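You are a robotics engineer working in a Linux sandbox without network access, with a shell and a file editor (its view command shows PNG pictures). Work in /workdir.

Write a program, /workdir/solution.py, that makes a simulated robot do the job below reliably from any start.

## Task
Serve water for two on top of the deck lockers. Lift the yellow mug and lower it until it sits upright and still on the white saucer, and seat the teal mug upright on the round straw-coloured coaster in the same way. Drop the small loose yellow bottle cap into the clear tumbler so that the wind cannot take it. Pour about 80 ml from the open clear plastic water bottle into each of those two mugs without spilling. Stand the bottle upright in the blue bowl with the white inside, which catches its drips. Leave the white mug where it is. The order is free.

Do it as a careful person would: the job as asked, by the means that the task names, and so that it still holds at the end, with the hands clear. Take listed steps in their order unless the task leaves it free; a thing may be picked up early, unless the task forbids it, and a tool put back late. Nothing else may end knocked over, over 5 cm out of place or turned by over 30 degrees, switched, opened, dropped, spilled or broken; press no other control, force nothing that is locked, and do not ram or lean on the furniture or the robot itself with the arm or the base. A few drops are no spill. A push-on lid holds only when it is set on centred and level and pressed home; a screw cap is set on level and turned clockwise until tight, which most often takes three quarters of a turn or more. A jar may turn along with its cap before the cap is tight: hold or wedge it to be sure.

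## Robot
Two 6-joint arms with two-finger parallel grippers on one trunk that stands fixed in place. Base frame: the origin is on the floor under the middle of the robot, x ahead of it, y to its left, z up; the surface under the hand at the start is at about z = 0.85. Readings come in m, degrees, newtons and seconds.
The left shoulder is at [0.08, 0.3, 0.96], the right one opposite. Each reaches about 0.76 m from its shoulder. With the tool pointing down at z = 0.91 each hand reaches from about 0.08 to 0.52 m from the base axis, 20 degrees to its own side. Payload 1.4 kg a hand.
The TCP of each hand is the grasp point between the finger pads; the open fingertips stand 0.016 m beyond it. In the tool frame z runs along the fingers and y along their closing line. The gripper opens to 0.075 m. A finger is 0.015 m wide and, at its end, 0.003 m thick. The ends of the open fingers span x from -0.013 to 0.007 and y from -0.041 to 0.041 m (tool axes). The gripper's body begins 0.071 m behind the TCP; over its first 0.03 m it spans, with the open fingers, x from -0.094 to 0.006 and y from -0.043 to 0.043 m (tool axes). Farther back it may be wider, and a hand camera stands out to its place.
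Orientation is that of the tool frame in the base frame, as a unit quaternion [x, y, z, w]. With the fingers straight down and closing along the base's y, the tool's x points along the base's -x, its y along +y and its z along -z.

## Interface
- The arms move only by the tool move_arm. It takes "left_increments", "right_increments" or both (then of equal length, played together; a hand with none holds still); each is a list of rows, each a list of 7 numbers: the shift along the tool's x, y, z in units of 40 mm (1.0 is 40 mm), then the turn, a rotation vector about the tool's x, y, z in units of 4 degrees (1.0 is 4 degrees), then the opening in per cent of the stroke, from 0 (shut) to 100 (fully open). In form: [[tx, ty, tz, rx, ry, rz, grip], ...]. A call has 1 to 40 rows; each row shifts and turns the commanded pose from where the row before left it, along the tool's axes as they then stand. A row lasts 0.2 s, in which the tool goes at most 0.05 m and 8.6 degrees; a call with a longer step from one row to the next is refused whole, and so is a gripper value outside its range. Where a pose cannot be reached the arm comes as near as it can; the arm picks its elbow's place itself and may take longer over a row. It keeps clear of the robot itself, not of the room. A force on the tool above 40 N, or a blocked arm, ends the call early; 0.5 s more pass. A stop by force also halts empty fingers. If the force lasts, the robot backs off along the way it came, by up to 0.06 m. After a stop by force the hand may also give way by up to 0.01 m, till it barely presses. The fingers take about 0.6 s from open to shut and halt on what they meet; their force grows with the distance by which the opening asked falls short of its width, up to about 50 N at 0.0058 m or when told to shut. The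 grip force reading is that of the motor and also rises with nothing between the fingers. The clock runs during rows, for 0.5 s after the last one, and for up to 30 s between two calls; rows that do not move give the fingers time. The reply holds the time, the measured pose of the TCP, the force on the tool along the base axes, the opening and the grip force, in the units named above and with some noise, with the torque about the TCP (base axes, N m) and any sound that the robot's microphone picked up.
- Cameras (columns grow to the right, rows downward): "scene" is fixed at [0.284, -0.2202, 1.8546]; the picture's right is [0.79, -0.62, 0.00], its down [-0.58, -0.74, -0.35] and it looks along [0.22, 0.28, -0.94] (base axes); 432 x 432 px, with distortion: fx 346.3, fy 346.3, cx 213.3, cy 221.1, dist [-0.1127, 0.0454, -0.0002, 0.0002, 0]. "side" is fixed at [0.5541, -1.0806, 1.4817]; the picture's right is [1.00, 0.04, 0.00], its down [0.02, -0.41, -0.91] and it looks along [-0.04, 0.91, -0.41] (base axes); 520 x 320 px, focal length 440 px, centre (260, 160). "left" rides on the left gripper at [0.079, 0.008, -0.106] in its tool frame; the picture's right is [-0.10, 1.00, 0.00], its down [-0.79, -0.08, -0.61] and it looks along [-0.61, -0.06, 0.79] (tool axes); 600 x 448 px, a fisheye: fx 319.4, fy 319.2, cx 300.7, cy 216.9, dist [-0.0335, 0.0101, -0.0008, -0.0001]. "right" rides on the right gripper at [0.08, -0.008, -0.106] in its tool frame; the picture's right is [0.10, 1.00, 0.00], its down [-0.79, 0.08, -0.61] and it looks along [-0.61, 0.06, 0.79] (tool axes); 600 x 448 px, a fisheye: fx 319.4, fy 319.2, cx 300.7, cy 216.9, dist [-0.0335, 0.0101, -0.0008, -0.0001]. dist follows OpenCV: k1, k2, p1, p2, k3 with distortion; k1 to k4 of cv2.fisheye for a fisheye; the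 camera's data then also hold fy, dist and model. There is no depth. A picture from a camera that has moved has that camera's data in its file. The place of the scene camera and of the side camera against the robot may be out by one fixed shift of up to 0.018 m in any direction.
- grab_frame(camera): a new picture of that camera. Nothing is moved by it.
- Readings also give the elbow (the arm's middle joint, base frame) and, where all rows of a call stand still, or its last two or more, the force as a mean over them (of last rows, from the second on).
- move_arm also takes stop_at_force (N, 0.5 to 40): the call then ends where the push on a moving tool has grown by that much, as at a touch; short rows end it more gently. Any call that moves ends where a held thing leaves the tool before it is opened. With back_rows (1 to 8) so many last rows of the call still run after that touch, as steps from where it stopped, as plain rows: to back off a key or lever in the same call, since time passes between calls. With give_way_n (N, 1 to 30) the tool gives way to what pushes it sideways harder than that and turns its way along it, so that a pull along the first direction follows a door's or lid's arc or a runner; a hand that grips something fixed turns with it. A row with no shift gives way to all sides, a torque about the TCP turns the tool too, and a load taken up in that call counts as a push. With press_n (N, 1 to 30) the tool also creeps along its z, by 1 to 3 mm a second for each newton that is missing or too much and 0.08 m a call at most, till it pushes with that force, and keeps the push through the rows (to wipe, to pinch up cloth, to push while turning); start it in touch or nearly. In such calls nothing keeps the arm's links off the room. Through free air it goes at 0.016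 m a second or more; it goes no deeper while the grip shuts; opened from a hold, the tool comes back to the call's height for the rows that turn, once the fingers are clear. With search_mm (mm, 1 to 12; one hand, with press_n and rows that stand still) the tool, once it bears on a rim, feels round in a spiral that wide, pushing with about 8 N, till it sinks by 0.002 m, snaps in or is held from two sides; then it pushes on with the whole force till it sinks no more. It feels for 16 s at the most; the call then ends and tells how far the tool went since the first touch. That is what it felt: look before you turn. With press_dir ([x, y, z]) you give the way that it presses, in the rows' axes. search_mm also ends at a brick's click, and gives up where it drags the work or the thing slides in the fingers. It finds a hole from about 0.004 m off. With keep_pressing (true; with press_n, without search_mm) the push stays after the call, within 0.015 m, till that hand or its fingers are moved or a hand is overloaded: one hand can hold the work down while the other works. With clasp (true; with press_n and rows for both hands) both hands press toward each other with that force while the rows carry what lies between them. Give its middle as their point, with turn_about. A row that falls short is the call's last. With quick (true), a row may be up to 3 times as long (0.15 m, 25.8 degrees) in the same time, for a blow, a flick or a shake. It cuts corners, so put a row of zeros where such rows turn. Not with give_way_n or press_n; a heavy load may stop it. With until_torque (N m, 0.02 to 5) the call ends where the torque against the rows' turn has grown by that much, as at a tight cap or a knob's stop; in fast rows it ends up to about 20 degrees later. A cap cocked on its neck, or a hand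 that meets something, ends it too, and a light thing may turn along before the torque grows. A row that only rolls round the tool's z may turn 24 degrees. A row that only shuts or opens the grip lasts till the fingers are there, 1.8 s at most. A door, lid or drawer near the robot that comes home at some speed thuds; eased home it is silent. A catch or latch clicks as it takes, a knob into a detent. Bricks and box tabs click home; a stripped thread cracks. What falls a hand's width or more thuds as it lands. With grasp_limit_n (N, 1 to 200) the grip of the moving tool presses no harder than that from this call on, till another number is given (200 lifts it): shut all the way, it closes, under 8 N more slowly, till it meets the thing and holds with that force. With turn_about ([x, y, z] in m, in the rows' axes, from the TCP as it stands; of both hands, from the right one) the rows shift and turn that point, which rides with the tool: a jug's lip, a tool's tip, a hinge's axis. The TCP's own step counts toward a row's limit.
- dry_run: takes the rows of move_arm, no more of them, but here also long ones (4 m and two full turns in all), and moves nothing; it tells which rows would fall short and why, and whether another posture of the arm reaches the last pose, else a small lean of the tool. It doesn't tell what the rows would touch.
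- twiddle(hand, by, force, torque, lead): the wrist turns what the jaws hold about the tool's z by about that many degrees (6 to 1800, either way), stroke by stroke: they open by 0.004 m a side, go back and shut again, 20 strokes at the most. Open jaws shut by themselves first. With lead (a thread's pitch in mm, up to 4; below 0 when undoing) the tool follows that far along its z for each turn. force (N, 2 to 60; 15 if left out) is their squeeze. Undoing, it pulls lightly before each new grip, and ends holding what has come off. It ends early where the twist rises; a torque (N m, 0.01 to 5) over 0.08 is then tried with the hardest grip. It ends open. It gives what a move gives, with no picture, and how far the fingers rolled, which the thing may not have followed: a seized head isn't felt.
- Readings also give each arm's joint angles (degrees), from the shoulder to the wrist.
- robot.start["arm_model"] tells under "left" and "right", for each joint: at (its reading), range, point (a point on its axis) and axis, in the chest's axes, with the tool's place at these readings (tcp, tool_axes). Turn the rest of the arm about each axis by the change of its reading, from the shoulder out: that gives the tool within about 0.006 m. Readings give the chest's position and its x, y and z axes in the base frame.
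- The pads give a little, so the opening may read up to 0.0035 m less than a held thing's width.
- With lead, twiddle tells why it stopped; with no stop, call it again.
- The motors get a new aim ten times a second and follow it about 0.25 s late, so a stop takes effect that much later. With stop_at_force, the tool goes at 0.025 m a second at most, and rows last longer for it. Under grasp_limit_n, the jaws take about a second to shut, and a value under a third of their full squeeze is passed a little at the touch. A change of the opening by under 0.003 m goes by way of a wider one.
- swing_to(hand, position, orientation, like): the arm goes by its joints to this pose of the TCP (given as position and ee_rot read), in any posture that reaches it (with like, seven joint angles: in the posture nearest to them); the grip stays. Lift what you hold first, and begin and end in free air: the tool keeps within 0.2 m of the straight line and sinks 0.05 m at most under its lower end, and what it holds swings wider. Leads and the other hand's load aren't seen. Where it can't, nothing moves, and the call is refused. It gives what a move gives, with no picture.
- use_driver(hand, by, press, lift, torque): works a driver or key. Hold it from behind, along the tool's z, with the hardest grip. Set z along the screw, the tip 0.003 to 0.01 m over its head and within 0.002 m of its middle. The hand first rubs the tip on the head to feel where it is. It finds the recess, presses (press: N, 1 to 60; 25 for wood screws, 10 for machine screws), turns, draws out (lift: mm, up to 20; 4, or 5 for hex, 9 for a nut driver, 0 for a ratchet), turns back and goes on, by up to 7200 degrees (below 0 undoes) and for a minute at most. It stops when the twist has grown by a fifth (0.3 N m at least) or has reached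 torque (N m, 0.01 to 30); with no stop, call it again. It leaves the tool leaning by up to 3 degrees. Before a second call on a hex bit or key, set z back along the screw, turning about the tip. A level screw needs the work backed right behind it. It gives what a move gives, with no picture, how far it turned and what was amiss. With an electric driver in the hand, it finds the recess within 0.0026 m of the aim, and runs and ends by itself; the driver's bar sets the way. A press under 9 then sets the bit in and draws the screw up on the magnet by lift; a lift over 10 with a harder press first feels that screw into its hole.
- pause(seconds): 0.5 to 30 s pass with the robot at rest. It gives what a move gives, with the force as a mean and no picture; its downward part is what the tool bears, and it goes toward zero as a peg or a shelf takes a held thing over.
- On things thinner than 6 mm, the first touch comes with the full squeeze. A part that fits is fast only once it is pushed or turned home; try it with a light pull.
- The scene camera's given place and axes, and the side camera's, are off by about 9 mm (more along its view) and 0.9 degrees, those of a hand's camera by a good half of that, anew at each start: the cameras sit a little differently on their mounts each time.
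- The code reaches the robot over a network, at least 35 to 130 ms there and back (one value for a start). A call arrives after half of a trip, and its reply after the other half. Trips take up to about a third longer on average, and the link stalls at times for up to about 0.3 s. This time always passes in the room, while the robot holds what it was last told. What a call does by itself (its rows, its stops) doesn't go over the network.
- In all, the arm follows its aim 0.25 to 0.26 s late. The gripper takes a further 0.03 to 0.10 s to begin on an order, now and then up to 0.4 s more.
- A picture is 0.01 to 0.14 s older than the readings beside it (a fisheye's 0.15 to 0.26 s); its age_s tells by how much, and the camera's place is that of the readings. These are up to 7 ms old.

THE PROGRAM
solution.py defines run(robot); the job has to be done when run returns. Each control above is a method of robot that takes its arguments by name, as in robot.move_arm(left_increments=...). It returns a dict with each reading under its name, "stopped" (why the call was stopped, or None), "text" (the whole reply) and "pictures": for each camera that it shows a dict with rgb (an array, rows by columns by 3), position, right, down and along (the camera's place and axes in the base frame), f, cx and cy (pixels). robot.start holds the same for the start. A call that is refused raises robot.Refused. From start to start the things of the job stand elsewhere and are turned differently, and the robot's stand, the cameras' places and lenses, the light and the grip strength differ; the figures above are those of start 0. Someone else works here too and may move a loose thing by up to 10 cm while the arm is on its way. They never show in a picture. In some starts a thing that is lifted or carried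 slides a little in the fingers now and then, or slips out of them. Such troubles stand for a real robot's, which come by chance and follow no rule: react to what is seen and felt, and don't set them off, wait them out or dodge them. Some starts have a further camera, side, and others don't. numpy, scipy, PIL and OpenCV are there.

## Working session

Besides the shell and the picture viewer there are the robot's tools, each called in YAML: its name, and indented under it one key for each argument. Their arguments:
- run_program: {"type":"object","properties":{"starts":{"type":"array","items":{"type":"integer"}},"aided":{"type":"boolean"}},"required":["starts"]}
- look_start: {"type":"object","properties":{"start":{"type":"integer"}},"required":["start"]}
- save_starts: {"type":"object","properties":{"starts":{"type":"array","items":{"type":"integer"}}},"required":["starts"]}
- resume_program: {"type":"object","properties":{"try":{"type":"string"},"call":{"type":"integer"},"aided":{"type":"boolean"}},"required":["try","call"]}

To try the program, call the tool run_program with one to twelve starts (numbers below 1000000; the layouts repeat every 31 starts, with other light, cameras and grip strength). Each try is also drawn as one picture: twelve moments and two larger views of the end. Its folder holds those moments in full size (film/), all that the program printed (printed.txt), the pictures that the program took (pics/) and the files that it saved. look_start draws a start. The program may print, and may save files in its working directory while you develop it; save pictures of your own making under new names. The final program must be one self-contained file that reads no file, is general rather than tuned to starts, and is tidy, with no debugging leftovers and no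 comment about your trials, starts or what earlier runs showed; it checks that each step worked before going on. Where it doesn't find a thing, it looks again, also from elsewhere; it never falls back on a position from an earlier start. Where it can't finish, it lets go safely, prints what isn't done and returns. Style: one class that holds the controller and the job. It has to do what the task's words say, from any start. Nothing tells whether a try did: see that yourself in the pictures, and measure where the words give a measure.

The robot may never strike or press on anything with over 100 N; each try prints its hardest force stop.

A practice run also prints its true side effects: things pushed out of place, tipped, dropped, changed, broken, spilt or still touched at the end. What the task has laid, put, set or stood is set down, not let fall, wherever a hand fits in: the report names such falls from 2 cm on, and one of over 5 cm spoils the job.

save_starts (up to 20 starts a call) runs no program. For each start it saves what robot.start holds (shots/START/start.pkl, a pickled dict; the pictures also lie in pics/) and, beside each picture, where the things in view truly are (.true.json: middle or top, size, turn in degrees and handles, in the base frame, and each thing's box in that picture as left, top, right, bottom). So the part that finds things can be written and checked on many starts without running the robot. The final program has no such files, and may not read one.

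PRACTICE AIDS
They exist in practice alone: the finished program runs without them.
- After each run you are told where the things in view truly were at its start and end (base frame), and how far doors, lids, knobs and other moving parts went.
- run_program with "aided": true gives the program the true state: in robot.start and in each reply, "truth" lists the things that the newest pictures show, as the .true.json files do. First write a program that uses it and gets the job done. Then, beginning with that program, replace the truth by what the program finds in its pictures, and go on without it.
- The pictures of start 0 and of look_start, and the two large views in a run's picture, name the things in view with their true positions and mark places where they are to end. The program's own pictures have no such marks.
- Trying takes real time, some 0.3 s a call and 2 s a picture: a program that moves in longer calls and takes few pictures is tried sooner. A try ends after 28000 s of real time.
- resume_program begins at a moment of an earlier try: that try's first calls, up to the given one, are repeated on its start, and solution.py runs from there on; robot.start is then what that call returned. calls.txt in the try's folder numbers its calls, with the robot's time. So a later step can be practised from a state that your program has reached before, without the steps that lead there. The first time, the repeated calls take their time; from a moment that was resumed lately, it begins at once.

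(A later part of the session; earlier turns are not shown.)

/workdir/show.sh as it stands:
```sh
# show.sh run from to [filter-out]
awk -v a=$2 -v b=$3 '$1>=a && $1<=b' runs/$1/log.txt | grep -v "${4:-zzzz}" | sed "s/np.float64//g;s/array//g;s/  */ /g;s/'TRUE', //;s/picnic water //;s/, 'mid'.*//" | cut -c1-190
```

```bash
cd /workdir && cat src/c_see.py src/d_find.py
```

```text
    # ------------------------------------------------------------------ pictures

    def start_filter(self):
        """One Gaussian state: the things' feet, the fixed cameras' errors, each arm's joint offsets, backlash
        and shift, and how each hand's load lies in it."""
        arm = np.r_[np.array([1, 1.5, 2, 2, 2, 2.5, 0.3, 0.3, 0.4, 1.2, 1, 1]) * DEG, [0.008] * 3]
        spreads = {name: np.array([1.0, 1.0, 1e-4]) for name in OUTLINES}
        spreads.update({name: np.r_[[0.014] * 3, [1.0 * DEG] * 3] for name in self.fixed})
        spreads.update({hand: arm for hand in SIDE})
        spreads.update({(hand, "load"): np.ones(6) for hand in SIDE})
        ends = np.cumsum([len(spread) for spread in spreads.values()])
        self.slot = {name: slice(end - len(spreads[name]), end) for name, end in zip(spreads, ends)}
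        self.spread = np.concatenate(list(spreads.values()))
        self.state, self.covariance = np.zeros(ends[-1]), np.diag(self.spread ** 2)
        self.known, self.handle, self.votes, self.mount, self.seen_at = [], {}, {}, {}, {}
        for hand in SIDE:
            picture, (position, axes) = self.robot.start["pictures"][hand], self.reading(hand)
            self.mount[hand] = [(picture["position"] - position) @ axes, axes.T @ self.picture_axes(picture)]
            self.seen_at[hand] = self.read_joints(hand)

    def restart(self, key, values, spreads):
        slot = self.slot[key]
        self.state[slot] = values
        self.covariance[slot, :] = self.covariance[:, slot] = 0
        self.covariance[slot, slot] = np.diag(np.square(spreads))

    def foot(self, name):
        return self.state[self.slot[name]].copy()

    def put(self, name, foot, spread=0.01):
        """Starts tracking a standing thing afresh at this place."""
        self.restart(name, foot, [spread, spread, 0.001 if foot[2] > TOP + 0.001 else 1e-4])
        self.votes.pop(name, None)
        if name not in self.known:
            self.known.append(name)

    def forget(self, name):
        if name in self.known:
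            self.known.remove(name)

    @staticmethod
    def picture_axes(picture):
        return Rotation.from_matrix(np.array([picture["right"], picture["down"], picture["along"]]).T).as_matrix()

    def snap(self, camera):
        """Takes a picture and notes how the robot stood in it."""
        picture = self.robot.grab_frame(camera=camera)["pictures"][camera]
        view = dict(picture, camera=camera, maps={}, image=picture["rgb"].astype(np.float32),
                    joints={hand: self.read_joints(hand) for hand in SIDE},
                    widths={hand: self.reply[hand + "_width"] for hand in SIDE})
        self.place_camera(view)
        return view

    def camera_frame(self, view):
        camera = view["camera"]
        if camera in SIDE:
            position, axes = self.true_frame(camera, view["joints"][camera])
            return position + axes @ self.mount[camera][0], axes @ self.mount[camera][1]
        error = self.state[self.slot[camera]]
        return view["position"] + error[:3], Rotation.from_rotvec(error[3:]).as_matrix() @ self.picture_axes(view)

    def place_camera(self, view):
        view["eye"], view["axes"] = self.camera_frame(view)

    def twist(self, frame, keys, pivot):
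        """How a frame shifts and turns about a pivot with these parts of the state: 6 by the state's size."""
        origin, axes = frame()
        jacobian = np.zeros((6, len(self.state)))
        for index in np.r_[tuple(self.slot[key] for key in keys)]:
            self.state[index] += 1e-5
            moved, turned = frame()
            self.state[index] -= 1e-5
            change = turned @ axes.T
            jacobian[:, index] = np.r_[moved + change @ (pivot - origin) - pivot, change[[2, 0, 1], [1, 2, 0]]] / 1e-5
        return jacobian

    def twists(self, view, names):
        """For each thing, how it moves against the camera with the state."""
        camera = self.twist(lambda: self.camera_frame(view), [view["camera"]], view["eye"])
        return {name: self.twist(lambda: self.thing_frame(name, view["joints"]),
                                 [hand, (hand, "load")] if hand else [name], view["eye"]) - camera
                for name, hand in zip(names, map(self.holder, names))}

    @staticmethod
    def lens(view, rays):
        """Pixels of rays given in the camera's axes."""
        x, y, z = np.moveaxis(rays, -1, 0)
        k = [float(value) for value in view.get("dist", np.zeros(5))]
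        if view.get("model") == "fisheye":
            radius = np.hypot(x, y) + 1e-9
            angle = np.minimum(np.arctan2(radius, z), 1.7)
            square = angle * angle
            scale = angle * (1 + square * (k[0] + square * (k[1] + square * (k[2] + square * k[3])))) / radius
            u, v = x * scale, y * scale
        else:
            depth = np.maximum(z, 1e-3)
            x, y = np.clip(x / depth, -2, 2), np.clip(y / depth, -2, 2)
            square = x * x + y * y
            scale = 1 + square * (k[0] + square * (k[1] + square * k[4]))
            u = x * scale + 2 * k[2] * x * y + k[3] * (square + 2 * x * x)
            v = y * scale + k[2] * (square + 2 * y * y) + 2 * k[3] * x * y
        return np.stack([view["cx"] + view["f"] * u, view["cy"] + view.get("fy", view["f"]) * v], -1)

    def project(self, view, points):
        return self.lens(view, (points - view["eye"]) @ view["axes"])

    @staticmethod
    def sample(image, pixels, outside=np.nan):
        flat = pixels.reshape(-1, 2).astype(np.float32)
        padded = np.concatenate([flat, np.zeros((1024 - len(flat) % 1024, 2), np.float32)]).reshape(-1, 1024, 2)
        values = cv2.remap(image, padded, None, cv2.INTER_LINEAR, borderValue=[outside] * 4)
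        return values.reshape((-1,) + image.shape[2:])[:len(flat)].reshape(pixels.shape[:-1] + image.shape[2:])

    @staticmethod
    def channel(view, name):
        """A colour channel, in units of a clear edge."""
        if name not in view["maps"]:
            weights, step = CHANNELS[name]
            view["maps"][name] = cv2.GaussianBlur(view["image"] @ np.float32(weights) / step, (0, 0), 0.7)
        return view["maps"][name]

    def holder(self, name):
        return next((hand for hand in SIDE if self.held[hand] == name), None)

    def loads(self):
        return [name for name in self.held.values() if name]

    def load_frame(self, hand):
        """The foot and axes of a hand's load, in the tool's axes."""
        values = self.state[self.slot[hand, "load"]]
        return values[:3].copy(), Rotation.from_rotvec(values[3:]).as_matrix()

    def thing_frame(self, name, joints=None):
        """A thing's foot and axes, whether it stands or is held."""
        hand = self.holder(name)
        if not hand:
            return self.foot(name), np.eye(3)
        (position, axes), (foot, lie) = self.true_frame(hand, joints and joints[hand]), self.load_frame(hand)
        return position + axes @ foot, axes @ lie

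    def hull_points(self, name):
        """Points whose convex hulls make up a thing, in its own axes."""
        circle = self.heading(np.linspace(0, 2 * np.pi, 20, endpoint=False))
        parts = [np.concatenate([circle * radius + UP * z for z in (0, height / 2, height)])
                 for radius, height in BODIES[name]]
        if name == "bowl":
            parts[0][:20] *= 0.6
        if name in self.handle:
            parts.append(HANDLE[:, :1] * self.heading(self.handle[name]) + HANDLE[:, 1:] * UP)
        return parts

    def free_mask(self, view, name=None, foot=None):
        """Where the picture may show this thing: not the robot, nor things that stand before it."""
        mask = np.ones(view["image"].shape[:2], np.float32)

        def cover(points, border):
            hull = cv2.convexHull(np.clip(self.project(view, points), -3000, 3000).astype(np.int32))
            cv2.fillConvexPoly(mask, hull, 0)
            cv2.polylines(mask, [hull], True, 0, 2 * border)

        for hand in SIDE:
            position, axes = self.true_frame(hand, view["joints"][hand])
            if hand == view["camera"]:
                for finger in np.split(self.both_fingers(FINGER_HULL, view["widths"][hand]), 2):
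                    between = [finger + k * (corner - finger) for corner in finger for k in (0.33, 0.67, 1)]
                    cover(position + np.concatenate(between) @ axes.T, 4)
                for edge in np.arange(-0.05, 0.05, 0.02):
                    plate = [(x, y, z) for x in (0.008, -0.1) for y in (edge, edge + 0.02) for z in (-0.058, -0.1)]
                    cover(position + np.array(plate) @ axes.T, 4)
                cv2.circle(mask, (int(view["cx"]), int(view["cy"])), int(1.02 * view["f"]) + 100, 0, 200)
                continue
            spheres = np.concatenate([self.both_fingers(FINGER, view["widths"][hand]), PALM])
            centres, radii = self.forward(hand, view["joints"][hand], links=True)
            centres = np.concatenate([centres, position + spheres[:, :3] @ axes.T])
            for centre, radius in zip(centres, np.r_[radii, spheres[:, 3]]):
                if (centre - view["eye"]) @ view["axes"][:, 2] > radius:
                    cover(centre + BALL * (radius + 0.008), 1)
        seat = SEATS[name][0] if name in SEATS else None
        for other in self.known + self.loads():
            there, axes = self.thing_frame(other, view["joints"])
            if other == name or (there - view["eye"]) @ view["axes"][:, 2] < 0:
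                continue
            if other != seat if foot is None else self.hides(other, there, name, foot, view["eye"]):
                for part in self.hull_points(other):
                    cover(there + part @ axes.T, 2)
        return mask

    def hides(self, other, there, name, foot, eye):
        """Whether another thing is the one in front where the two overlap in a picture."""
        if self.holder(other) or self.holder(name):
            return bool(self.holder(other))
        if other in ("saucer", "coaster", "cap"):
            return False
        if name in ("saucer", "coaster"):
            return True
        if np.hypot(*(there - foot)[:2]) < 0.03:
            return other == "bowl" or name == "bowl"
        return np.hypot(*(there - eye)[:2]) < np.hypot(*(foot - eye)[:2])

    def outline(self, name, eye, axes):
        """A thing's edges as seen from eyes (..., 3), all relative to its foot.  For each feature: points,
        tangents, outward normals, which points show, the channel and its sign."""
        eye = (eye @ axes)[..., None, :]
        facing, distance = np.arctan2(eye[..., 1], eye[..., 0]), np.hypot(eye[..., 0], eye[..., 1])
        features = []
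        for kind, radius, height, channel, sign in OUTLINES[name]:
            flank = np.arccos(np.minimum(1, radius / (distance + 1e-9)))
            if kind == "side":
                height = np.tile(np.linspace(*height, 8), 2)
                radial = self.heading(facing + flank * np.repeat([1, -1], 8))
                tangents, outward, shows = UP + 0 * radial, radial, flank + 0 * height > 0.3
            else:
                around = np.linspace(-np.pi, np.pi, 32, endpoint=False)
                radial = self.heading(facing + around)
                tangents, rise, near = np.cross(UP, radial), eye[..., 2] - height, np.abs(around) < flank
                shows = {"ring": rise + 0 * around > 0.15 * distance, "top": near != (rise > 0),
                         "foot": near == (rise > 0), "face": np.abs(around) < flank - 0.25}[kind]
                outward = {"top": radial + UP, "foot": radial - UP, "face": 0 * radial - UP}.get(kind, radial)
            points = radial * radius + np.multiply.outer(height, UP)
            normals = self.unit(np.cross(tangents, points - eye))
            normals *= np.sign((normals * outward).sum(-1, keepdims=True))
            if channel in AGAINST_DARK:
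                shows = shows & (self.unit(eye - points) @ axes[2] > 0.2)
            features.append((points @ axes.T, tangents @ axes.T, normals @ axes.T, shows, channel, sign))
        return features

    def evidence(self, view, name, feet, mask, reach=0.003, axes=np.eye(3)):
        """For each of these feet: the summed edge evidence and the number of edge points in sight."""
        total = count = 0
        rays = (feet - view["eye"]).astype(np.float32)
        for points, _, normals, shows, channel, sign in self.outline(name, -rays, axes):
            points = points + rays[..., None, :]
            step = normals * np.maximum(reach, 1.5 * np.linalg.norm(rays, axis=-1) / view["f"])[..., None, None]
            inner, outer = (self.lens(view, np.float32((points + k * step) @ view["axes"])) for k in (-1, 1))
            image = self.channel(view, channel)
            contrast = np.tanh(sign * (self.sample(image, inner) - self.sample(image, outer)))
            shows = shows & np.isfinite(contrast) & (self.sample(mask, (inner + outer) / 2, 0) > 0.5)
            total, count = total + np.where(shows, contrast, 0).sum(-1), count + shows.sum(-1)
        return total, count

    def support(self, view, name, mask=None, reach=0.003):
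        """The edge evidence for a thing being where it is believed to be, and its points in sight."""
        foot, axes = self.thing_frame(name, view["joints"])
        return self.evidence(view, name, foot, self.free_mask(view, name, foot) if mask is None else mask, reach, axes)

    def find_edges(self, view, points, tangents, normals, image, width, mask=None):
        """Looks across an outline for the nearest step down in the image.  Gives the points that found one,
        how their pixels move across the edge as they shift, and how far off they lie."""
        pixels = self.project(view, points)
        slopes = np.stack([self.project(view, points + 1e-5 * axis) - pixels for axis in np.eye(3)], -1) / 1e-5
        along = np.einsum("nij,nj->ni", slopes, tangents)
        across = self.unit(along[:, ::-1] * [1, -1])
        gradients = np.einsum("ni,nij->nj", across, slopes)
        flip = np.sign((gradients * normals).sum(-1, keepdims=True))
        offsets = np.arange(-width - 1.5, width + 1.6, 0.5)
        profiles = self.sample(image, pixels[:, None] + offsets[:, None] * (across * flip)[:, None])
        steps, offsets = np.nan_to_num(profiles[:, :-4] - profiles[:, 4:]), offsets[3:-3]
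        peaks = (steps[:, 1:-1] >= steps[:, :-2]) & (steps[:, 1:-1] >= steps[:, 2:])
        merit = np.where(peaks, steps[:, 1:-1], 0) * np.exp(-0.5 * (offsets / width) ** 2)
        best, rows = merit.argmax(1), np.arange(len(points))
        before, peak, after = (steps[rows, best + k] for k in range(3))
        misses = offsets[best] + 0.25 * (before - after) / np.minimum(before - 2 * peak + after, -1e-6)
        good = (merit[rows, best] > 0.15) & ((points - view["eye"]) @ view["axes"][:, 2] > 0.02)
        if mask is not None:
            good &= self.sample(mask, pixels, 0) > 0.5
        return points[good], (gradients * flip)[good], misses[good]
< truncated lines 267-276 >
...nts, misses, 1 / variances))
        return [np.concatenate(column) for column in zip(*rows)]

    @staticmethod
    def robust_step(design, misses, weights, information, drift, width):
        """A Gauss-Newton step that discounts stray edges; drift is how far the prior mean was left."""
        step = np.zeros(design.shape[1])
        for scale in (1.5, 1.0, 0.6, 0.4, 0.4):
            damped = weights / (1 + ((misses - design @ step) / (scale * width)) ** 2)
            normal = information + design.T @ (design * damped[:, None])
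            step = np.linalg.solve(normal, design.T @ (misses * damped) - information @ drift)
        return step, normal

    def age(self, view):
        """Lets old knowledge fade: things creep a little, and an arm's backlash changes as it moves."""
        for name in self.known:
            slot = self.slot[name]
            self.covariance[slot, slot] += np.diag([0.0004 ** 2, 0.0004 ** 2, 0])
        for hand in SIDE:
            travel = np.abs(view["joints"][hand] - self.seen_at[hand]).max()
            keep = 0.97 * np.exp(-travel / (45 * DEG))
            play, load = slice(self.slot[hand].start + 6, self.slot[hand].start + 12), self.slot[hand, "load"]
            self.state[play] *= keep
            self.covariance[play, :] *= keep
            self.covariance[:, play] *= keep
            self.covariance[play, play] += np.diag(self.spread[play] ** 2) * (1 - keep ** 2)
            if self.held[hand]:
                self.covariance[load, load] += self.slide(hand, 0.001, 0.7 * DEG)
            self.seen_at[hand] = view["joints"][hand]
        self.place_camera(view)

    def slide(self, hand, shift, turn):
        """The covariance of a load's sliding between the pads, and of its turning about the TCP."""
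        jacobian = self.twist(lambda: self.load_frame(hand), [(hand, "load")], np.zeros(3))
        back = np.linalg.inv(jacobian[:, self.slot[hand, "load"]])
        return back @ np.diag(np.square([shift, shift / 3, shift, turn / 2, turn, turn / 2])) @ back.T

    def edges(self, view, masks):
        """The outlines of these things that are in sight: names, rays, normals and the images that show them."""
        edges = []
        for name, mask in masks.items():
            foot, axes = self.thing_frame(name, view["joints"])
            for points, _, normals, shows, channel, sign in self.outline(name, view["eye"] - foot, axes):
                shows = shows & (self.sample(mask, self.project(view, foot + points), 0) > 0.5)
                if shows.any():
                    rays = foot + points[shows] - view["eye"]
                    edges.append((name, rays, normals[shows], sign * self.channel(view, channel)))
        return edges

    def likeliest(self, sights):
        """The draw of six normal variables that best fits edges to their pictures.  A sight is a view, its
        edges, and the matrix that turns a draw into their shift and turn about the camera."""
        elite = np.zeros((1, 6))
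        for count, width, keep in ((1500, 1.4, 25), (600, 0.6, 15), (400, 0.35, 8), (300, 0.18, 4), (200, 0.08, 1)):
            draws = elite[np.arange(count) % len(elite)] + width * self.random.standard_normal((count, 6))
            draws[:len(elite)] = elite
            scores = -0.5 * (draws ** 2).sum(-1)
            for view, edges, root in sights:
                blur = np.linalg.norm(root.T @ np.r_[np.eye(3), np.cross(np.eye(3), edges[0][1][0])]) / np.sqrt(3)
                moves = draws @ root.T
                turns = np.float32(Rotation.from_rotvec(moves[:, 3:]).as_matrix().transpose(0, 2, 1) @ view["axes"])
                shifts = np.float32(moves[:, None, :3] @ view["axes"])
                for _, rays, normals, image in edges:
                    step = normals * np.clip(0.6 * width * blur, 0.0025, 0.018)
                    inner, outer = (self.sample(image, self.lens(view, np.float32(rays + k * step) @ turns + shifts))
                                    for k in (-1, 1))
                    scores += np.nan_to_num(np.tanh(inner - outer)).sum(-1)
            elite = draws[np.argsort(-scores)[:keep]]
        return elite[0]

    def align(self, view, names):
        """Coarse search for how these things lie against the camera as a whole, within the uncertainty."""
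        edges = self.edges(view, self.masks(view, names))
        if sum(len(edge[1]) for edge in edges) >= 12:
            jacobian = np.mean(list(self.twists(view, sorted({edge[0] for edge in edges})).values()), axis=0)
            spread = jacobian @ self.covariance @ jacobian.T + np.eye(6) * 1e-10
            root = np.linalg.cholesky(spread)
            move = root @ self.likeliest([(view, edges, root)])
            self.state += self.covariance @ jacobian.T @ np.linalg.solve(spread, move)
            self.place_camera(view)

    def masks(self, view, names):
        return {name: self.free_mask(view, name, self.thing_frame(name, view["joints"])[0]) for name in names}

    def absorb(self, view):
        """Updates the filter with one new picture."""
        self.age(view)
        prior = self.state.copy()
        for group in [self.known] + [[name] for name in self.loads()]:
            self.align(view, group)
        self.fit(view, self.known + self.loads(), prior)

    def fit(self, view, names, prior):
        """Fits the state to the edges of those of the named things that show where they are expected."""
        information, masks = np.linalg.inv(self.covariance), self.masks(view, names)
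        for name in names:
            total, count = self.support(view, name, masks[name], 0.004)
            if count < 8 or total < SURE[name] * count:
                del masks[name]
        if not masks:
            self.state = prior
            return self.place_camera(view)
        twists = self.twists(view, list(masks))
        for width in (7, 4, 3, 2, 2) if view["camera"] in SIDE else (3, 2, 2):
            blocks = []
            for name, mask in masks.items():
                points, gradients, misses, weights = self.edge_rows(view, name, width, mask)
                design = np.c_[gradients, np.cross(points - view["eye"], gradients)] @ twists[name]
                blocks.append((design, misses, weights))
            step, normal = self.robust_step(*map(np.concatenate, zip(*blocks)), information, self.state - prior, width)
            self.state += step
            self.place_camera(view)
        self.covariance = np.linalg.inv(normal)
        self.covariance = (self.covariance + self.covariance.T) / 2

    def calibrate_mount(self, view):
        """Finds where a hand's camera sits, from the edges of the open fingers.  Tells whether it worked."""
        hand = view["camera"]
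        position, axes = self.true_frame(hand, view["joints"][hand])
        opening, steps = view["widths"][hand], np.linspace(0, 1, 4, endpoint=False)[:, None]
        points = (FINGER_EDGES[:, :-1, None] + steps * np.diff(FINGER_EDGES, axis=1)[:, :, None]).reshape(-1, 3)
        tangents = np.repeat(np.diff(FINGER_EDGES, axis=1), len(steps), 1).reshape(-1, 3)
        outward = np.repeat([[0, -1, 0], [0, 1, 0]], len(points) // 2, 0)
        points = position + self.both_fingers(points, opening) @ axes.T
        tangents, outward = (self.both_fingers(vectors, 0) @ axes.T for vectors in (tangents, outward))
        dark, nominal = -self.channel(view, "red"), self.mount[hand][0].copy()
        shifts = self.random.normal(0, 0.006, (4000, 1, 3))
        inner, outer = (self.sample(dark, self.project(view, points + k * outward - shifts @ axes.T))
                        for k in (-0.002, 0.002))
        self.mount[hand][0] = nominal + shifts[np.nan_to_num(np.tanh(inner - outer)).sum(-1).argmax(), 0]
        for width in (5, 3, 2, 2):
            self.place_camera(view)
            _, gradients, misses = self.find_edges(view, points, tangents, outward, dark, width)
            self.mount[hand][0] += self.robust_step(-gradients @ axes, misses, np.full(len(misses), 0.3),
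                                                    np.eye(3) / 0.005 ** 2, self.mount[hand][0] - nominal, width)[0]
        if (np.abs(misses) < 1).sum() < 0.7 * len(points):
            self.mount[hand][0] = nominal
            return False
        return True

    # ------------------------------------------------------------------ finding things

    @staticmethod
    def lattice(centre, half, step):
        x, y = np.meshgrid(*(np.arange(-int(size / step), int(size / step) + 1) * step for size in half))
        return centre + np.stack([x.ravel(), y.ravel(), 0 * x.ravel()], -1)

    def resting(self, name, feet):
        """These places at the height at which the thing would rest there, on the lockers or on its seat."""
        feet = np.array(feet)
        feet[..., 2] = TOP
        if name in SEATS and SEATS[name][0] in self.known:
            seat, height = SEATS[name]
            feet[..., 2] += height * (np.linalg.norm((feet - self.foot(seat))[..., :2], axis=-1) < BODIES[seat][0][0])
        return feet

    @staticmethod
    def paired(name, other):
        return any({thing, seat} == {name, other} for thing, (seat, _) in SEATS.items())

    def match(self, views, name, feet, masks, reach):
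        """How well a thing would fit the pictures at each of these feet: up to 1, and 0 where it is unseen."""
        total, count = np.sum([self.evidence(view, name, feet, mask, reach) for view, mask in zip(views, masks)], 0)
        return total / (count + 4 * len(OUTLINES[name]) + 6)

    def search(self, name, views, centre, half):
        """The best vacant place for a thing within a rectangle, and its match."""
        masks = [self.free_mask(view, name) for view in views]
        feet = self.lattice(centre, half, 0.008)
        for other in self.known:
            if other != name and not self.paired(name, other):
                least = min(BODIES[name][0][0], 0.065) + min(BODIES[other][0][0], 0.065) - 0.02
                feet = feet[np.hypot(*(feet - self.foot(other))[:, :2].T) > least]
        feet = self.resting(name, feet)
        best = feet[np.argsort(-self.match(views, name, feet, masks, 0.006))[:12]]
        feet = np.concatenate([self.lattice(foot, (0.006, 0.006), 0.002) for foot in best])
        scores = self.match(views, name, feet, masks, 0.003)
        return feet[scores.argmax()], scores.max()

    def locate(self, name, views, centre=AREA[0], half=AREA[1], least=0.33):
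        """Searches for a thing and tracks it from where it is found.  Tells whether it was."""
        foot, score = self.search(name, views, centre, half)
        if score > least:
            self.put(name, foot, 0.02)
            for view in sorted(views, key=lambda view: -(self.agreement([view], name) or 0)):
                self.place_camera(view)
                self.fit(view, [name], self.state.copy())
        return score > least

    def agreement(self, views, name):
        """The mean edge evidence for a thing being where it is believed to be, or None if too little shows."""
        total, count = np.sum([self.support(view, name) for view in views], 0)
        return total / count if count >= 12 else None

    def sees(self, views, name):
        return (self.agreement(views, name) or 0) > SURE[name]

    def doubted(self, views, name):
        """Whether the pictures as a whole, or one from a hand, speak against the belief about a thing."""
        least = SURE[name] + 0.1 * bool(self.holder(name))
        groups = [views] + [[view] for view in views if view["camera"] in SIDE]
        agreements = [self.agreement(group, name) for group in groups]
        return any(agreement is not None and agreement < least for agreement in agreements)

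    def look(self, *cameras):
        """Takes pictures, updates the filter, and tracks down whatever has been moved or has slid."""
        views = [self.snap(camera) for camera in cameras]
        for view in views:
            self.absorb(view)
        tracked = self.known + [name for name in self.loads() if name != "cap"]
        doubted = [name for name in tracked if self.doubted(views, name)]
        for camera in self.fixed:
            if doubted and camera not in cameras:
                views.append(self.snap(camera))
                self.absorb(views[-1])
        for name in doubted:
            agreement = self.agreement(views, name) or 0
            if self.holder(name):
                self.refit_load(name, views, agreement + 0.12)
            elif agreement < SURE[name] + 0.15:
                self.locate(name, views, self.foot(name), (0.13, 0.13), max(0.3, agreement + 0.05))
        for view in views:
            for name in MUGS:
                if name in self.known:
                    self.vote_handle(view, name)
        return views

    def refit_load(self, name, views, least):
        """Fits a load anew, allowing for a long slide, and keeps the result if it fits at least this well."""
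        hand, before = self.holder(name), (self.state.copy(), self.covariance.copy())
        slot, sights = self.slot[hand, "load"], []
        spread = self.slide(hand, 0.007, 7 * DEG)
        root = np.linalg.cholesky(spread)
        for view in views:
            self.place_camera(view)
            edges = self.edges(view, self.masks(view, [name]))
            if edges:
                sights.append((view, edges, self.twists(view, [name])[name][:, slot] @ root))
        self.state[slot] += root @ self.likeliest(sights)
        self.covariance[slot, slot] += spread / 9
        for view in views[::-1]:
            self.fit(view, [name], self.state.copy())
        if (self.agreement(views, name) or 0) < least:
            self.state, self.covariance = before
        for view in views:
            self.place_camera(view)

    def vote_handle(self, view, name):
        """Gathers evidence for the side on which a mug has its handle, from the colour beside its body."""
        foot, yaws = self.foot(name), np.arange(72) * 5 * DEG
        mask, image = self.free_mask(view, name, foot), self.channel(view, OUTLINES[name][0][3])
        rim = self.project(view, foot + 0.037 * self.heading(yaws) + 0.086 * UP)
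        shows = self.sample(mask, rim, 0) > 0.99
        if shows.sum() < 20 or not self.sees([view], name):
            return
        body = self.project(view, foot + self.hull_points(name)[0] * [1.08, 1.08, 1.03])
        cv2.fillConvexPoly(mask, cv2.convexHull(body.astype(np.int32)), 0)
        pixels = self.project(view, foot + HANDLE[:, :1] * self.heading(yaws)[:, None] + HANDLE[:, 1:] * UP)
        colour = self.sample(image, pixels, 0) / max(np.percentile(self.sample(image, rim[shows], 0), 70), 0.3)
        votes = np.clip(3 * (colour - 0.6), -1, 1) * (self.sample(mask, pixels, 0) > 0.5)
        self.votes[name] = 0.9 * self.votes.get(name, 0) + votes.sum(-1)
        self.handle[name] = yaws[sum(np.roll(self.votes[name], k) for k in (-1, 0, 1)).argmax()]
```

```bash
cd /workdir && cat lg.py | head -80; ls runs; cat runs/009_start0/printed.txt | head -30
```

```text
"""offline loader for dbg logs"""
import pickle,copy,numpy as np,cv2,glob,sys
import sol
from sol import *
from util import save,grid,virt
from off import draw,named
np.set_printoptions(precision=1,suppress=True,linewidth=200)
class Fake:
    Refused=KeyError
    def __init__(s,start): s.start=start;s.next=None
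    def grab_frame(s,camera): return s.next
class Log:
    def __init__(s,run):
        if not run.startswith('/'): run=sorted(glob.glob(f'/workdir/runs/{run}'))[-1]
        s.start,s.log=pickle.load(open(run+'/log.pkl','rb'))
        s.calls={e[1]:e for e in s.log if e[0]=='call'}
        s.views={e[1]:e for e in s.log if e[0]=='view'}
        s.shots=[e for e in s.log if e[0] not in('call','view')]
    def reply(s,n):
        while n>0 and 'left_position' not in s.calls[n][4]: n-=1
        return s.calls[n][4] if n else s.start
    def at(s,n,tag=None,k=-1,cls=None):
        """controller as it stood at the last shot with call number <= n (or the k-th with this tag at n)"""
        c=[e for e in s.shots if (e[1]<=n if tag is None else (e[1]==n and e[0]==tag))]
        e=c[k]; w=(cls or WaterService)(Fake(s.start))
        for f,v in copy.deepcopy(e[2]).items(): setattr(w,f,v)
        w.reply=s.reply(n); return w
    def view(s,w,n):
        _,_,c,j,wd=s.views[n]; p=dict(s.calls[n][4]['pictures'][c]); p['rgb']=cv2.imdecode(p['rgb'],1)
        v=dict(p,camera=c,maps={},image=p['rgb'].astype(np.float32),joints=j,widths=wd); w.place_camera(v); return v
    def truth(s,n): return s.calls[n][4].get('truth',[])
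    def pics(s,cam=None,lo=0,hi=9999): return [n for n,e in s.views.items() if cam in(None,e[2]) and lo<=n<=hi]
def crop(w,v,target,half,n=300):
    d=np.array(target)-v['eye'];d/=np.linalg.norm(d)
    r=np.cross(d,[0,0,1]);r/=np.linalg.norm(r);dn=np.cross(d,r)
    g=np.linspace(-half,half,n);X,Y=np.meshgrid(g,g)
    uv=w.project(v,np.array(target)+X[...,None]*r+Y[...,None]*dn).astype(np.float32)
    return cv2.remap(v['rgb'],uv[...,0],uv[...,1],cv2.INTER_CUBIC)
def label(im,t):
    im=np.ascontiguousarray(im);cv2.putText(im,str(t),(4,14),0,.45,(255,0,0),1,cv2.LINE_AA);return im
003_start0
004_start0
005_start0
006_start0
007_start0
007_start1
007_start12
007_start17
007_start21
007_start24
007_start27
007_start3
007_start30
007_start5
007_start8
007_start9
008_start0
008_start1
008_start17
008_start2
009_start0
009_start1
009_start12
009_start24
110 s: there is no way to set the teal mug down there
174 s: there is no way to set the teal mug down there
527 s: the right hand does not come to rest
570 s: the right hand does not come to rest
612 s: the right hand does not come to rest
647 s: there is no way to set the yellow mug down there
675 s: there is no way to set the yellow mug down there
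675 s: the left arm has no free way
716 s: the left hand does not come to rest
LIMIT
```

```bash
cd /workdir && bash show.sh 009_start0 91 330 'settle\|travel\|  look' | head -150
```

```text
103 167.7 grip right 0.0 7
104 170.1 -> width 0.0075 49.8 err [ 0.4 -0.2 -0.1] None
104 170.1 lift right 2.5
107 173.6 load teal mug foot [478.8 75.8 14.1] tilt [ 0.8 -0.6] inhand [ 58.6 -34.2 55.6] [-40. -1.2 -41. ] W 2.4 w 7.5 ('mug', [0.491, 0.081, 0.909], 'tilt', 1, [0.864, 0.954]
107 173.6 place right .
107 173.6 plan_placing right [639.7 -36.8 855. ]
107 173.6 -> [(0.7404522427807572), (-0.007848301914597958)]
107 173.6 !! RuntimeError('there is no way to set the teal mug down there')
107 173.6 !! RuntimeError('there is no way to set the teal mug down there')
107 173.6 !! RuntimeError('there is no way to set the teal mug down there')
107 173.6 recover
107 173.6 survey
112 179.0 load teal mug foot [479. 76.4 14.5] tilt [ 1.6 -0.6] inhand [ 58.8 -33.9 55.1] [-40.5 -1.7 -40.5] W 2.4 w 7.5 ('mug', [0.491, 0.082, 0.909], 'tilt', 1, [0.864, 0.954]
112 179.0 things bow [ 677.5 -214.8] sau [697.4 222.4] yel [558.5 350.2] coa [639.6 -36.5] bot [ 515.9 -168.8] whi [ 709.2 -339.2] tum [450.5 221.5]
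112 179.0 prepare teal mug
112 179.0 set_aside right
112 179.0 plan_placing right [479.8 80.5 850. ]
112 179.0 -> [(0.7362677019869365), (0.034999997794628146)]
112 179.0 place right .
112 179.0 plan_placing right [479.8 80.5 850. ]
112 179.0 -> [(0.7362677019869365), (0.034999997794628146)]
113 184.3 plan_placing right [479.8 80.5 850. ]
113 184.3 -> [(0.7362677019869365), (0.034999997794628146)]
115 184.3 load teal mug foot [478.7 76.2 16. ] tilt [ 2.2 -0.5] inhand [ 59. -33.8 54.2] [-40.9 -2.1 -40.1] W 2.4 w 7.5 ('mug', [0.492, 0.082, 0.91], 'tilt', 1, [0.865, 0.955]
115 184.3 plan_placing right [479.8 80.5 850. ]
115 184.3 -> [(0.7362677019869365), (0.034999997794628146)]
119 188.3 load teal mug foot [479.1 76. 23.2] tilt [0.3 0.4] inhand [ 58.6 -34. 54.2] [-40.6 -2. -40.4] W 2.4 w 7.5 ('mug', [0.49, 0.082, 0.917], 'tilt', 1, [0.872, 0.962]
119 188.3 plan_placing right [479.8 80.5 850. ]
119 188.3 -> [(0.7362677019869365), (0.034999997794628146)]
125 195.2 load teal mug foot [480.1 80.6 12. ] tilt [ 0.2 -0.7] inhand [ 58.6 -33.6 55.7] [-40.2 -2.4 -40.8] W 2.4 w 7.5 ('mug', [0.491, 0.085, 0.908], 'tilt', 1, [0.863, 0.953]
126 199.0 lower right [455.8 108.7 927.3 42.2 45.4 -3.5]
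127 202.0 -> width 0.0075 50.1 err [-0.4 0.3 0.7] [479.2 81. -1.4]
127 202.0 step_back right
127 202.0 grip right 0.04 5
128 203.6 -> width 0.04 0.1 err [ 0.4 -0.4 0.3] None
132 205.7 plan_pour teal mug [639.4 -36.2 855.1] . 0.016
132 205.7 -> [([-11.1, 59.6, 2.2]), ([ 686.3, 86.8, 1093.2, -58.7, 11.6, -121. ]), '.']
132 205.7 plan_grasp teal mug [639.4 -36.2 855.1]
132 205.7 -> ['right', ([46.1, 44. , 22.5]), (0.8757812744040516), (0.0050000000000000044)]
132 205.7 seat teal mug .
132 205.7 pick teal mug [639.4 -36.2 855.1] .
148 226.8 grip right 0.0 7
149 229.2 -> width 0.0069 49.9 err [ 0.8 -0.4 0.1] None
149 229.2 lift right 2.5
154 232.7 load teal mug foot [477.2 77.8 22.5] tilt [1.9 0.1] inhand [ 60.5 -33.9 53.5] [-41.5 -1.5 -39.4] W 3.0 w 6.8 ('mug', [0.49, 0.083, 0.915], 'tilt', 1, [0.87, 0.96]
154 232.7 place right .
154 232.7 plan_placing right [639.3 -36.3 855.1]
154 232.7 -> [(0.42713763420673595), (0.02993228982388973)]
154 232.7 plan_placing right [639.3 -36.3 855.1]
154 232.7 -> [(0.42713763420673595), (0.02993228982388973)]
157 238.0 load teal mug foot [567.7 26.6 35. ] tilt [ 0.7 -0.5] inhand [ 60.5 -33.8 53.3] [-41.9 -1.5 -39.1] W 3.0 w 6.8 ('mug', [0.58, 0.027, 0.928], 'tilt', 1, [0.883, 0.973]
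157 238.0 plan_placing right [639.1 -36.3 855.1]
157 238.0 -> [(0.42727009840930075), (0.029934733614325523)]
159 242.0 load teal mug foot [640.4 -33.2 37.2] tilt [-0.4 -0.3] inhand [ 60.8 -33.7 54. ] [-41.8 -1.6 -39.1] W 3.0 w 6.8 ('mug', [0.65, -0.036, 0.93], 'tilt', 1, [0.885, 0.976]
159 242.0 plan_placing right [638.9 -36.4 855.1]
159 242.0 -> [(0.42723897380068077), (0.02993383954465389)]
166 247.4 load teal mug foot [640.5 -33.7 15.9] tilt [-0.5 -0.9] inhand [ 59.8 -33.3 55.3] [-41.2 -1.9 -39.8] W 3.0 w 6.8 ('mug', [0.651, -0.038, 0.91], 'tilt', 1, [0.865, 0.955]
170 253.8 lower right [624.7 -3.6 933.4 24.5 44. -2.6]
171 256.8 -> width 0.0068 50.0 err [1.8 0.1 0.8] [641.6 -36.6 4. ]
171 256.8 step_back right
171 256.8 grip right 0.04 5
172 258.3 -> width 0.0402 0.1 err [-0.4 0.6 0.9] None
175 260.5 things bow [ 676. -215.] sau [697. 222.7] yel [557.4 350.3] coa [638.6 -36.7] bot [ 514.6 -168.6] whi [ 707.9 -339.6] tum [449.5 221.3] tea [645.7 -36.7]
175 260.5 prepare yellow mug
175 260.5 plan_pour yellow mug [697. 222.7 859. ] . 0.016
175 260.5 -> None
175 260.5 plan_pour yellow mug [557.4 350.3 850. ] . 0.012
175 260.5 -> None
175 260.5 plan_pour yellow mug [553.7 55.4 850. ] . 0.016
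175 260.5 -> [([18.6, 87.6, 2. ]), ([ 569.8, 154.1, 993.4, -78. , 42.1, -138. ]), '.']
175 260.5 plan_grasp yellow mug [553.7 55.4 850. ]
175 260.5 -> ['left', ([ 6.1, 62. , 23.1]), (1.509992370349922), (0.0)]
175 260.5 pick yellow mug [553.7 55.4 850. ] .
186 281.5 grip left 0.0 7
187 283.7 -> width 0.0058 49.7 err [ 1.2 0.1 -1.2] None
187 283.7 lift left 2.5
190 287.2 load yellow mug foot [552.9 352. 25.2] tilt [ 1.6 -1.4] inhand [ 37.5 -34.9 71.3] [-27.6 -1.4 -50.2] W 2.7 w 5.8 ('mug', [0.552, 0.339, 0.918], 'tilt', 1, [0.873, 0.963]
190 287.2 place left .
190 287.2 plan_placing left [553.7 55.4 850. ]
190 287.2 -> [(-0.46002049545941953), (0.034999997794628146)]
190 287.2 plan_placing left [553.7 55.4 850. ]
190 287.2 -> [(-0.46002049545941953), (0.034999997794628146)]
193 291.4 load yellow mug foot [556.3 149.7 24.7] tilt [ 0. -0.7] inhand [ 37.2 -34.9 71.5] [-27.6 -1.5 -50.2] W 2.7 w 5.8 ('mug', [0.546, 0.136, 0.919], 'tilt', 1, [0.875, 0.964]
193 291.4 plan_placing left [553.7 55.4 850. ]
193 291.4 -> [(-0.46002049545941953), (0.034999997794628146)]
195 295.5 load yellow mug foot [552.7 58.6 27. ] tilt [-0.3 -0.8] inhand [ 37.5 -34.8 71.6] [-27.8 -1.5 -50.1] W 2.7 w 5.8 ('mug', [0.539, 0.046, 0.922], 'tilt', 1, [0.878, 0.967]
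195 295.5 plan_placing left [553.7 55.4 850. ]
195 295.5 -> [(-0.46002049545941953), (0.034999997794628146)]
201 302.2 load yellow mug foot [553.3 54.4 13.3] tilt [ 0.1 -0. ] inhand [ 37.6 -34.8 71.3] [-27.8 -1.5 -50.1] W 2.7 w 5.8 ('mug', [0.541, 0.042, 0.909], 'tilt', 1, [0.864, 0.954]
205 307.1 lower left [566.9 89.9 927.7 -26.4 61. -3.1]
206 310.1 -> width 0.0058 50.2 err [-2.9 0.7 0.3] [550.4 56.3 -1.7]
206 310.1 step_back left
206 310.1 grip left 0.04 5
207 311.6 -> width 0.0401 0.0 err [ 0.8 -0.5 -0.4] None
210 313.8 fill teal mug
210 313.8 pick bottle [ 676.3 -214.8 859.9]
210 313.8 plan_grasp bottle [ 676.3 -214.8 859.9]
210 313.8 -> ['right', ([ 16.5, 13.6, -54.4]), (1.6422355726783648), (0.06183903365880361)]
224 337.9 grip right 0.0 7
225 340.1 -> width 0.0587 50.0 err [-0. 0.1 -1.6] None
225 340.1 lift right 4.6
228 343.6 load bottle foot [ 515.2 -168. 24.6] tilt [-0.1 0.2] inhand [85.2 -0.1 18.2] [-55.5 -0.2 -14.1] W 4.7 w 58.7 ('bottle', [0.508, -0.163, 0.98], 'tilt', 0, [0.873, 1.087]
228 343.6 plan_pour teal mug [644.5 -36.9 855.1] . 0.01
228 343.6 -> None
228 343.6 plan_pour teal mug [644.5 -36.9 855.1] . 0.007
228 343.6 -> [([-13.6, 59.8, 2.7]), ([ 642.7, 70. , 1021.1, -62.5, 33.5, -133.7]), '.']
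231 346.5 load bottle foot [ 545.1 -156.3 42.6] tilt [-1.4 -0.4] inhand [84.9 0.2 18.6] [-55.5 -0.3 -14.3] W 4.7 w 58.7 ('bottle', [0.535, -0.153, 0.998], 'tilt', 1, [0.891, 1.105]
236 357.6 load bottle foot [ 589.3 -134.1 55.2] tilt [-0.3 0.2] inhand [85. -0. 18.6] [-55.5 -0.2 -14.3] W 4.7 w 58.7 ('bottle', [0.581, -0.129, 1.01], 'tilt', 0, [0.904, 1.117]
240 365.7 load bottle foot [ 537.6 -219.2 81.4] tilt [26.8 45.1] inhand [84.8 0. 18.6] [-55.6 -0.2 -13.8] W 4.7 w 58.7 ('bottle', [0.579, -0.133, 0.973], 'tilt', 66, [0.889, 1.057]
246 371.5 load bottle foot [ 535. -221.9 77.2] tilt [26.8 45.6] inhand [84.7 -0.1 18.9] [-55.6 -0.1 -13.8] W 4.7 w 58.7 ('bottle', [0.576, -0.134, 0.966], 'tilt', 67, [0.883, 1.05]
248 375.0 trickle teal mug [-236.7 1043.4 46.6]
251 378.5 measure teal mug 0.0 tilt 69.0 [68]
253 379.7 measure teal mug 0.0 tilt 70.0 [69]
255 380.9 measure teal mug 0.0 tilt 71.2 [71]
257 382.1 measure teal mug 0.0 tilt 71.8 [71]
259 383.2 measure teal mug 0.0 tilt 73.2 [73]
261 384.3 measure teal mug 0.0 tilt 74.4 [74]
263 385.4 measure teal mug 0.0 tilt 75.2 [75]
265 386.6 measure teal mug 0.0 tilt 76.0 [76]
267 387.8 measure teal mug 0.0 tilt 77.5 [77]
269 389.0 measure teal mug 0.0 tilt 78.0 [78]
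271 390.1 measure teal mug 0.0 tilt 79.3 [79]
273 391.3 measure teal mug 6.5 tilt 80.0 [80]
275 392.5 measure teal mug 15.2 tilt 81.0 [81]
277 393.6 measure teal mug 28.2 tilt 81.8 [81]
279 394.8 measure teal mug 42.2 tilt 81.8 [81]
281 395.9 measure teal mug 48.1 tilt 82.1 [82]
283 397.0 measure teal mug 57.5 tilt 82.9 [82]
285 398.1 measure teal mug 65.5 tilt 82.8 [82]
287 399.3 measure teal mug 13.7 tilt 82.8 [82]
289 400.4 measure teal mug 71.7 tilt 83.2 [83]
291 401.5 measure teal mug 19.7 tilt 83.2 [83]
293 402.7 measure teal mug 20.8 tilt 84.2 [84]
295 403.8 measure teal mug 27.5 tilt 84.6 [84]
297 404.9 measure teal mug 22.7 tilt 84.8 [84]
299 406.0 measure teal mug 31.3 tilt 85.3 [85]
301 407.1 measure teal mug 43.7 tilt 86.1 [86]
303 408.2 measure teal mug 35.7 tilt 86.8 [86]
305 409.4 measure teal mug 41.8 tilt 87.2 [87]
307 410.5 measure teal mug 47.6 tilt 88.0 [88]
309 411.6 measure teal mug 47.3 tilt 88.8 [88]
311 412.8 measure teal mug 62.6 tilt 89.4 [89]
313 413.9 measure teal mug 58.4 tilt 89.9 [90]
315 415.0 measure teal mug 61.9 tilt 90.2 [90]
317 416.2 measure teal mug 65.1 tilt 90.7 [90]
319 417.3 measure teal mug 59.6 tilt 91.2 [91]
321 418.4 measure teal mug 74.4 tilt 91.8 [91]
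323 419.5 measure teal mug 78.8 tilt 93.8 [93]
326 422.9 load bottle foot [ 539. -218.4 95.7] tilt [25.7 45. ] inhand [84.6 0.1 18.9] [-55.6 -0.3 -13.7] W 4.7 w 58.4 ('bottle', [0.578, -0.129, 0.992], 'tilt', 64, [0.906, 1.078]
326 422.9 measure teal mug 86.8 tilt 64.8 [64]
```

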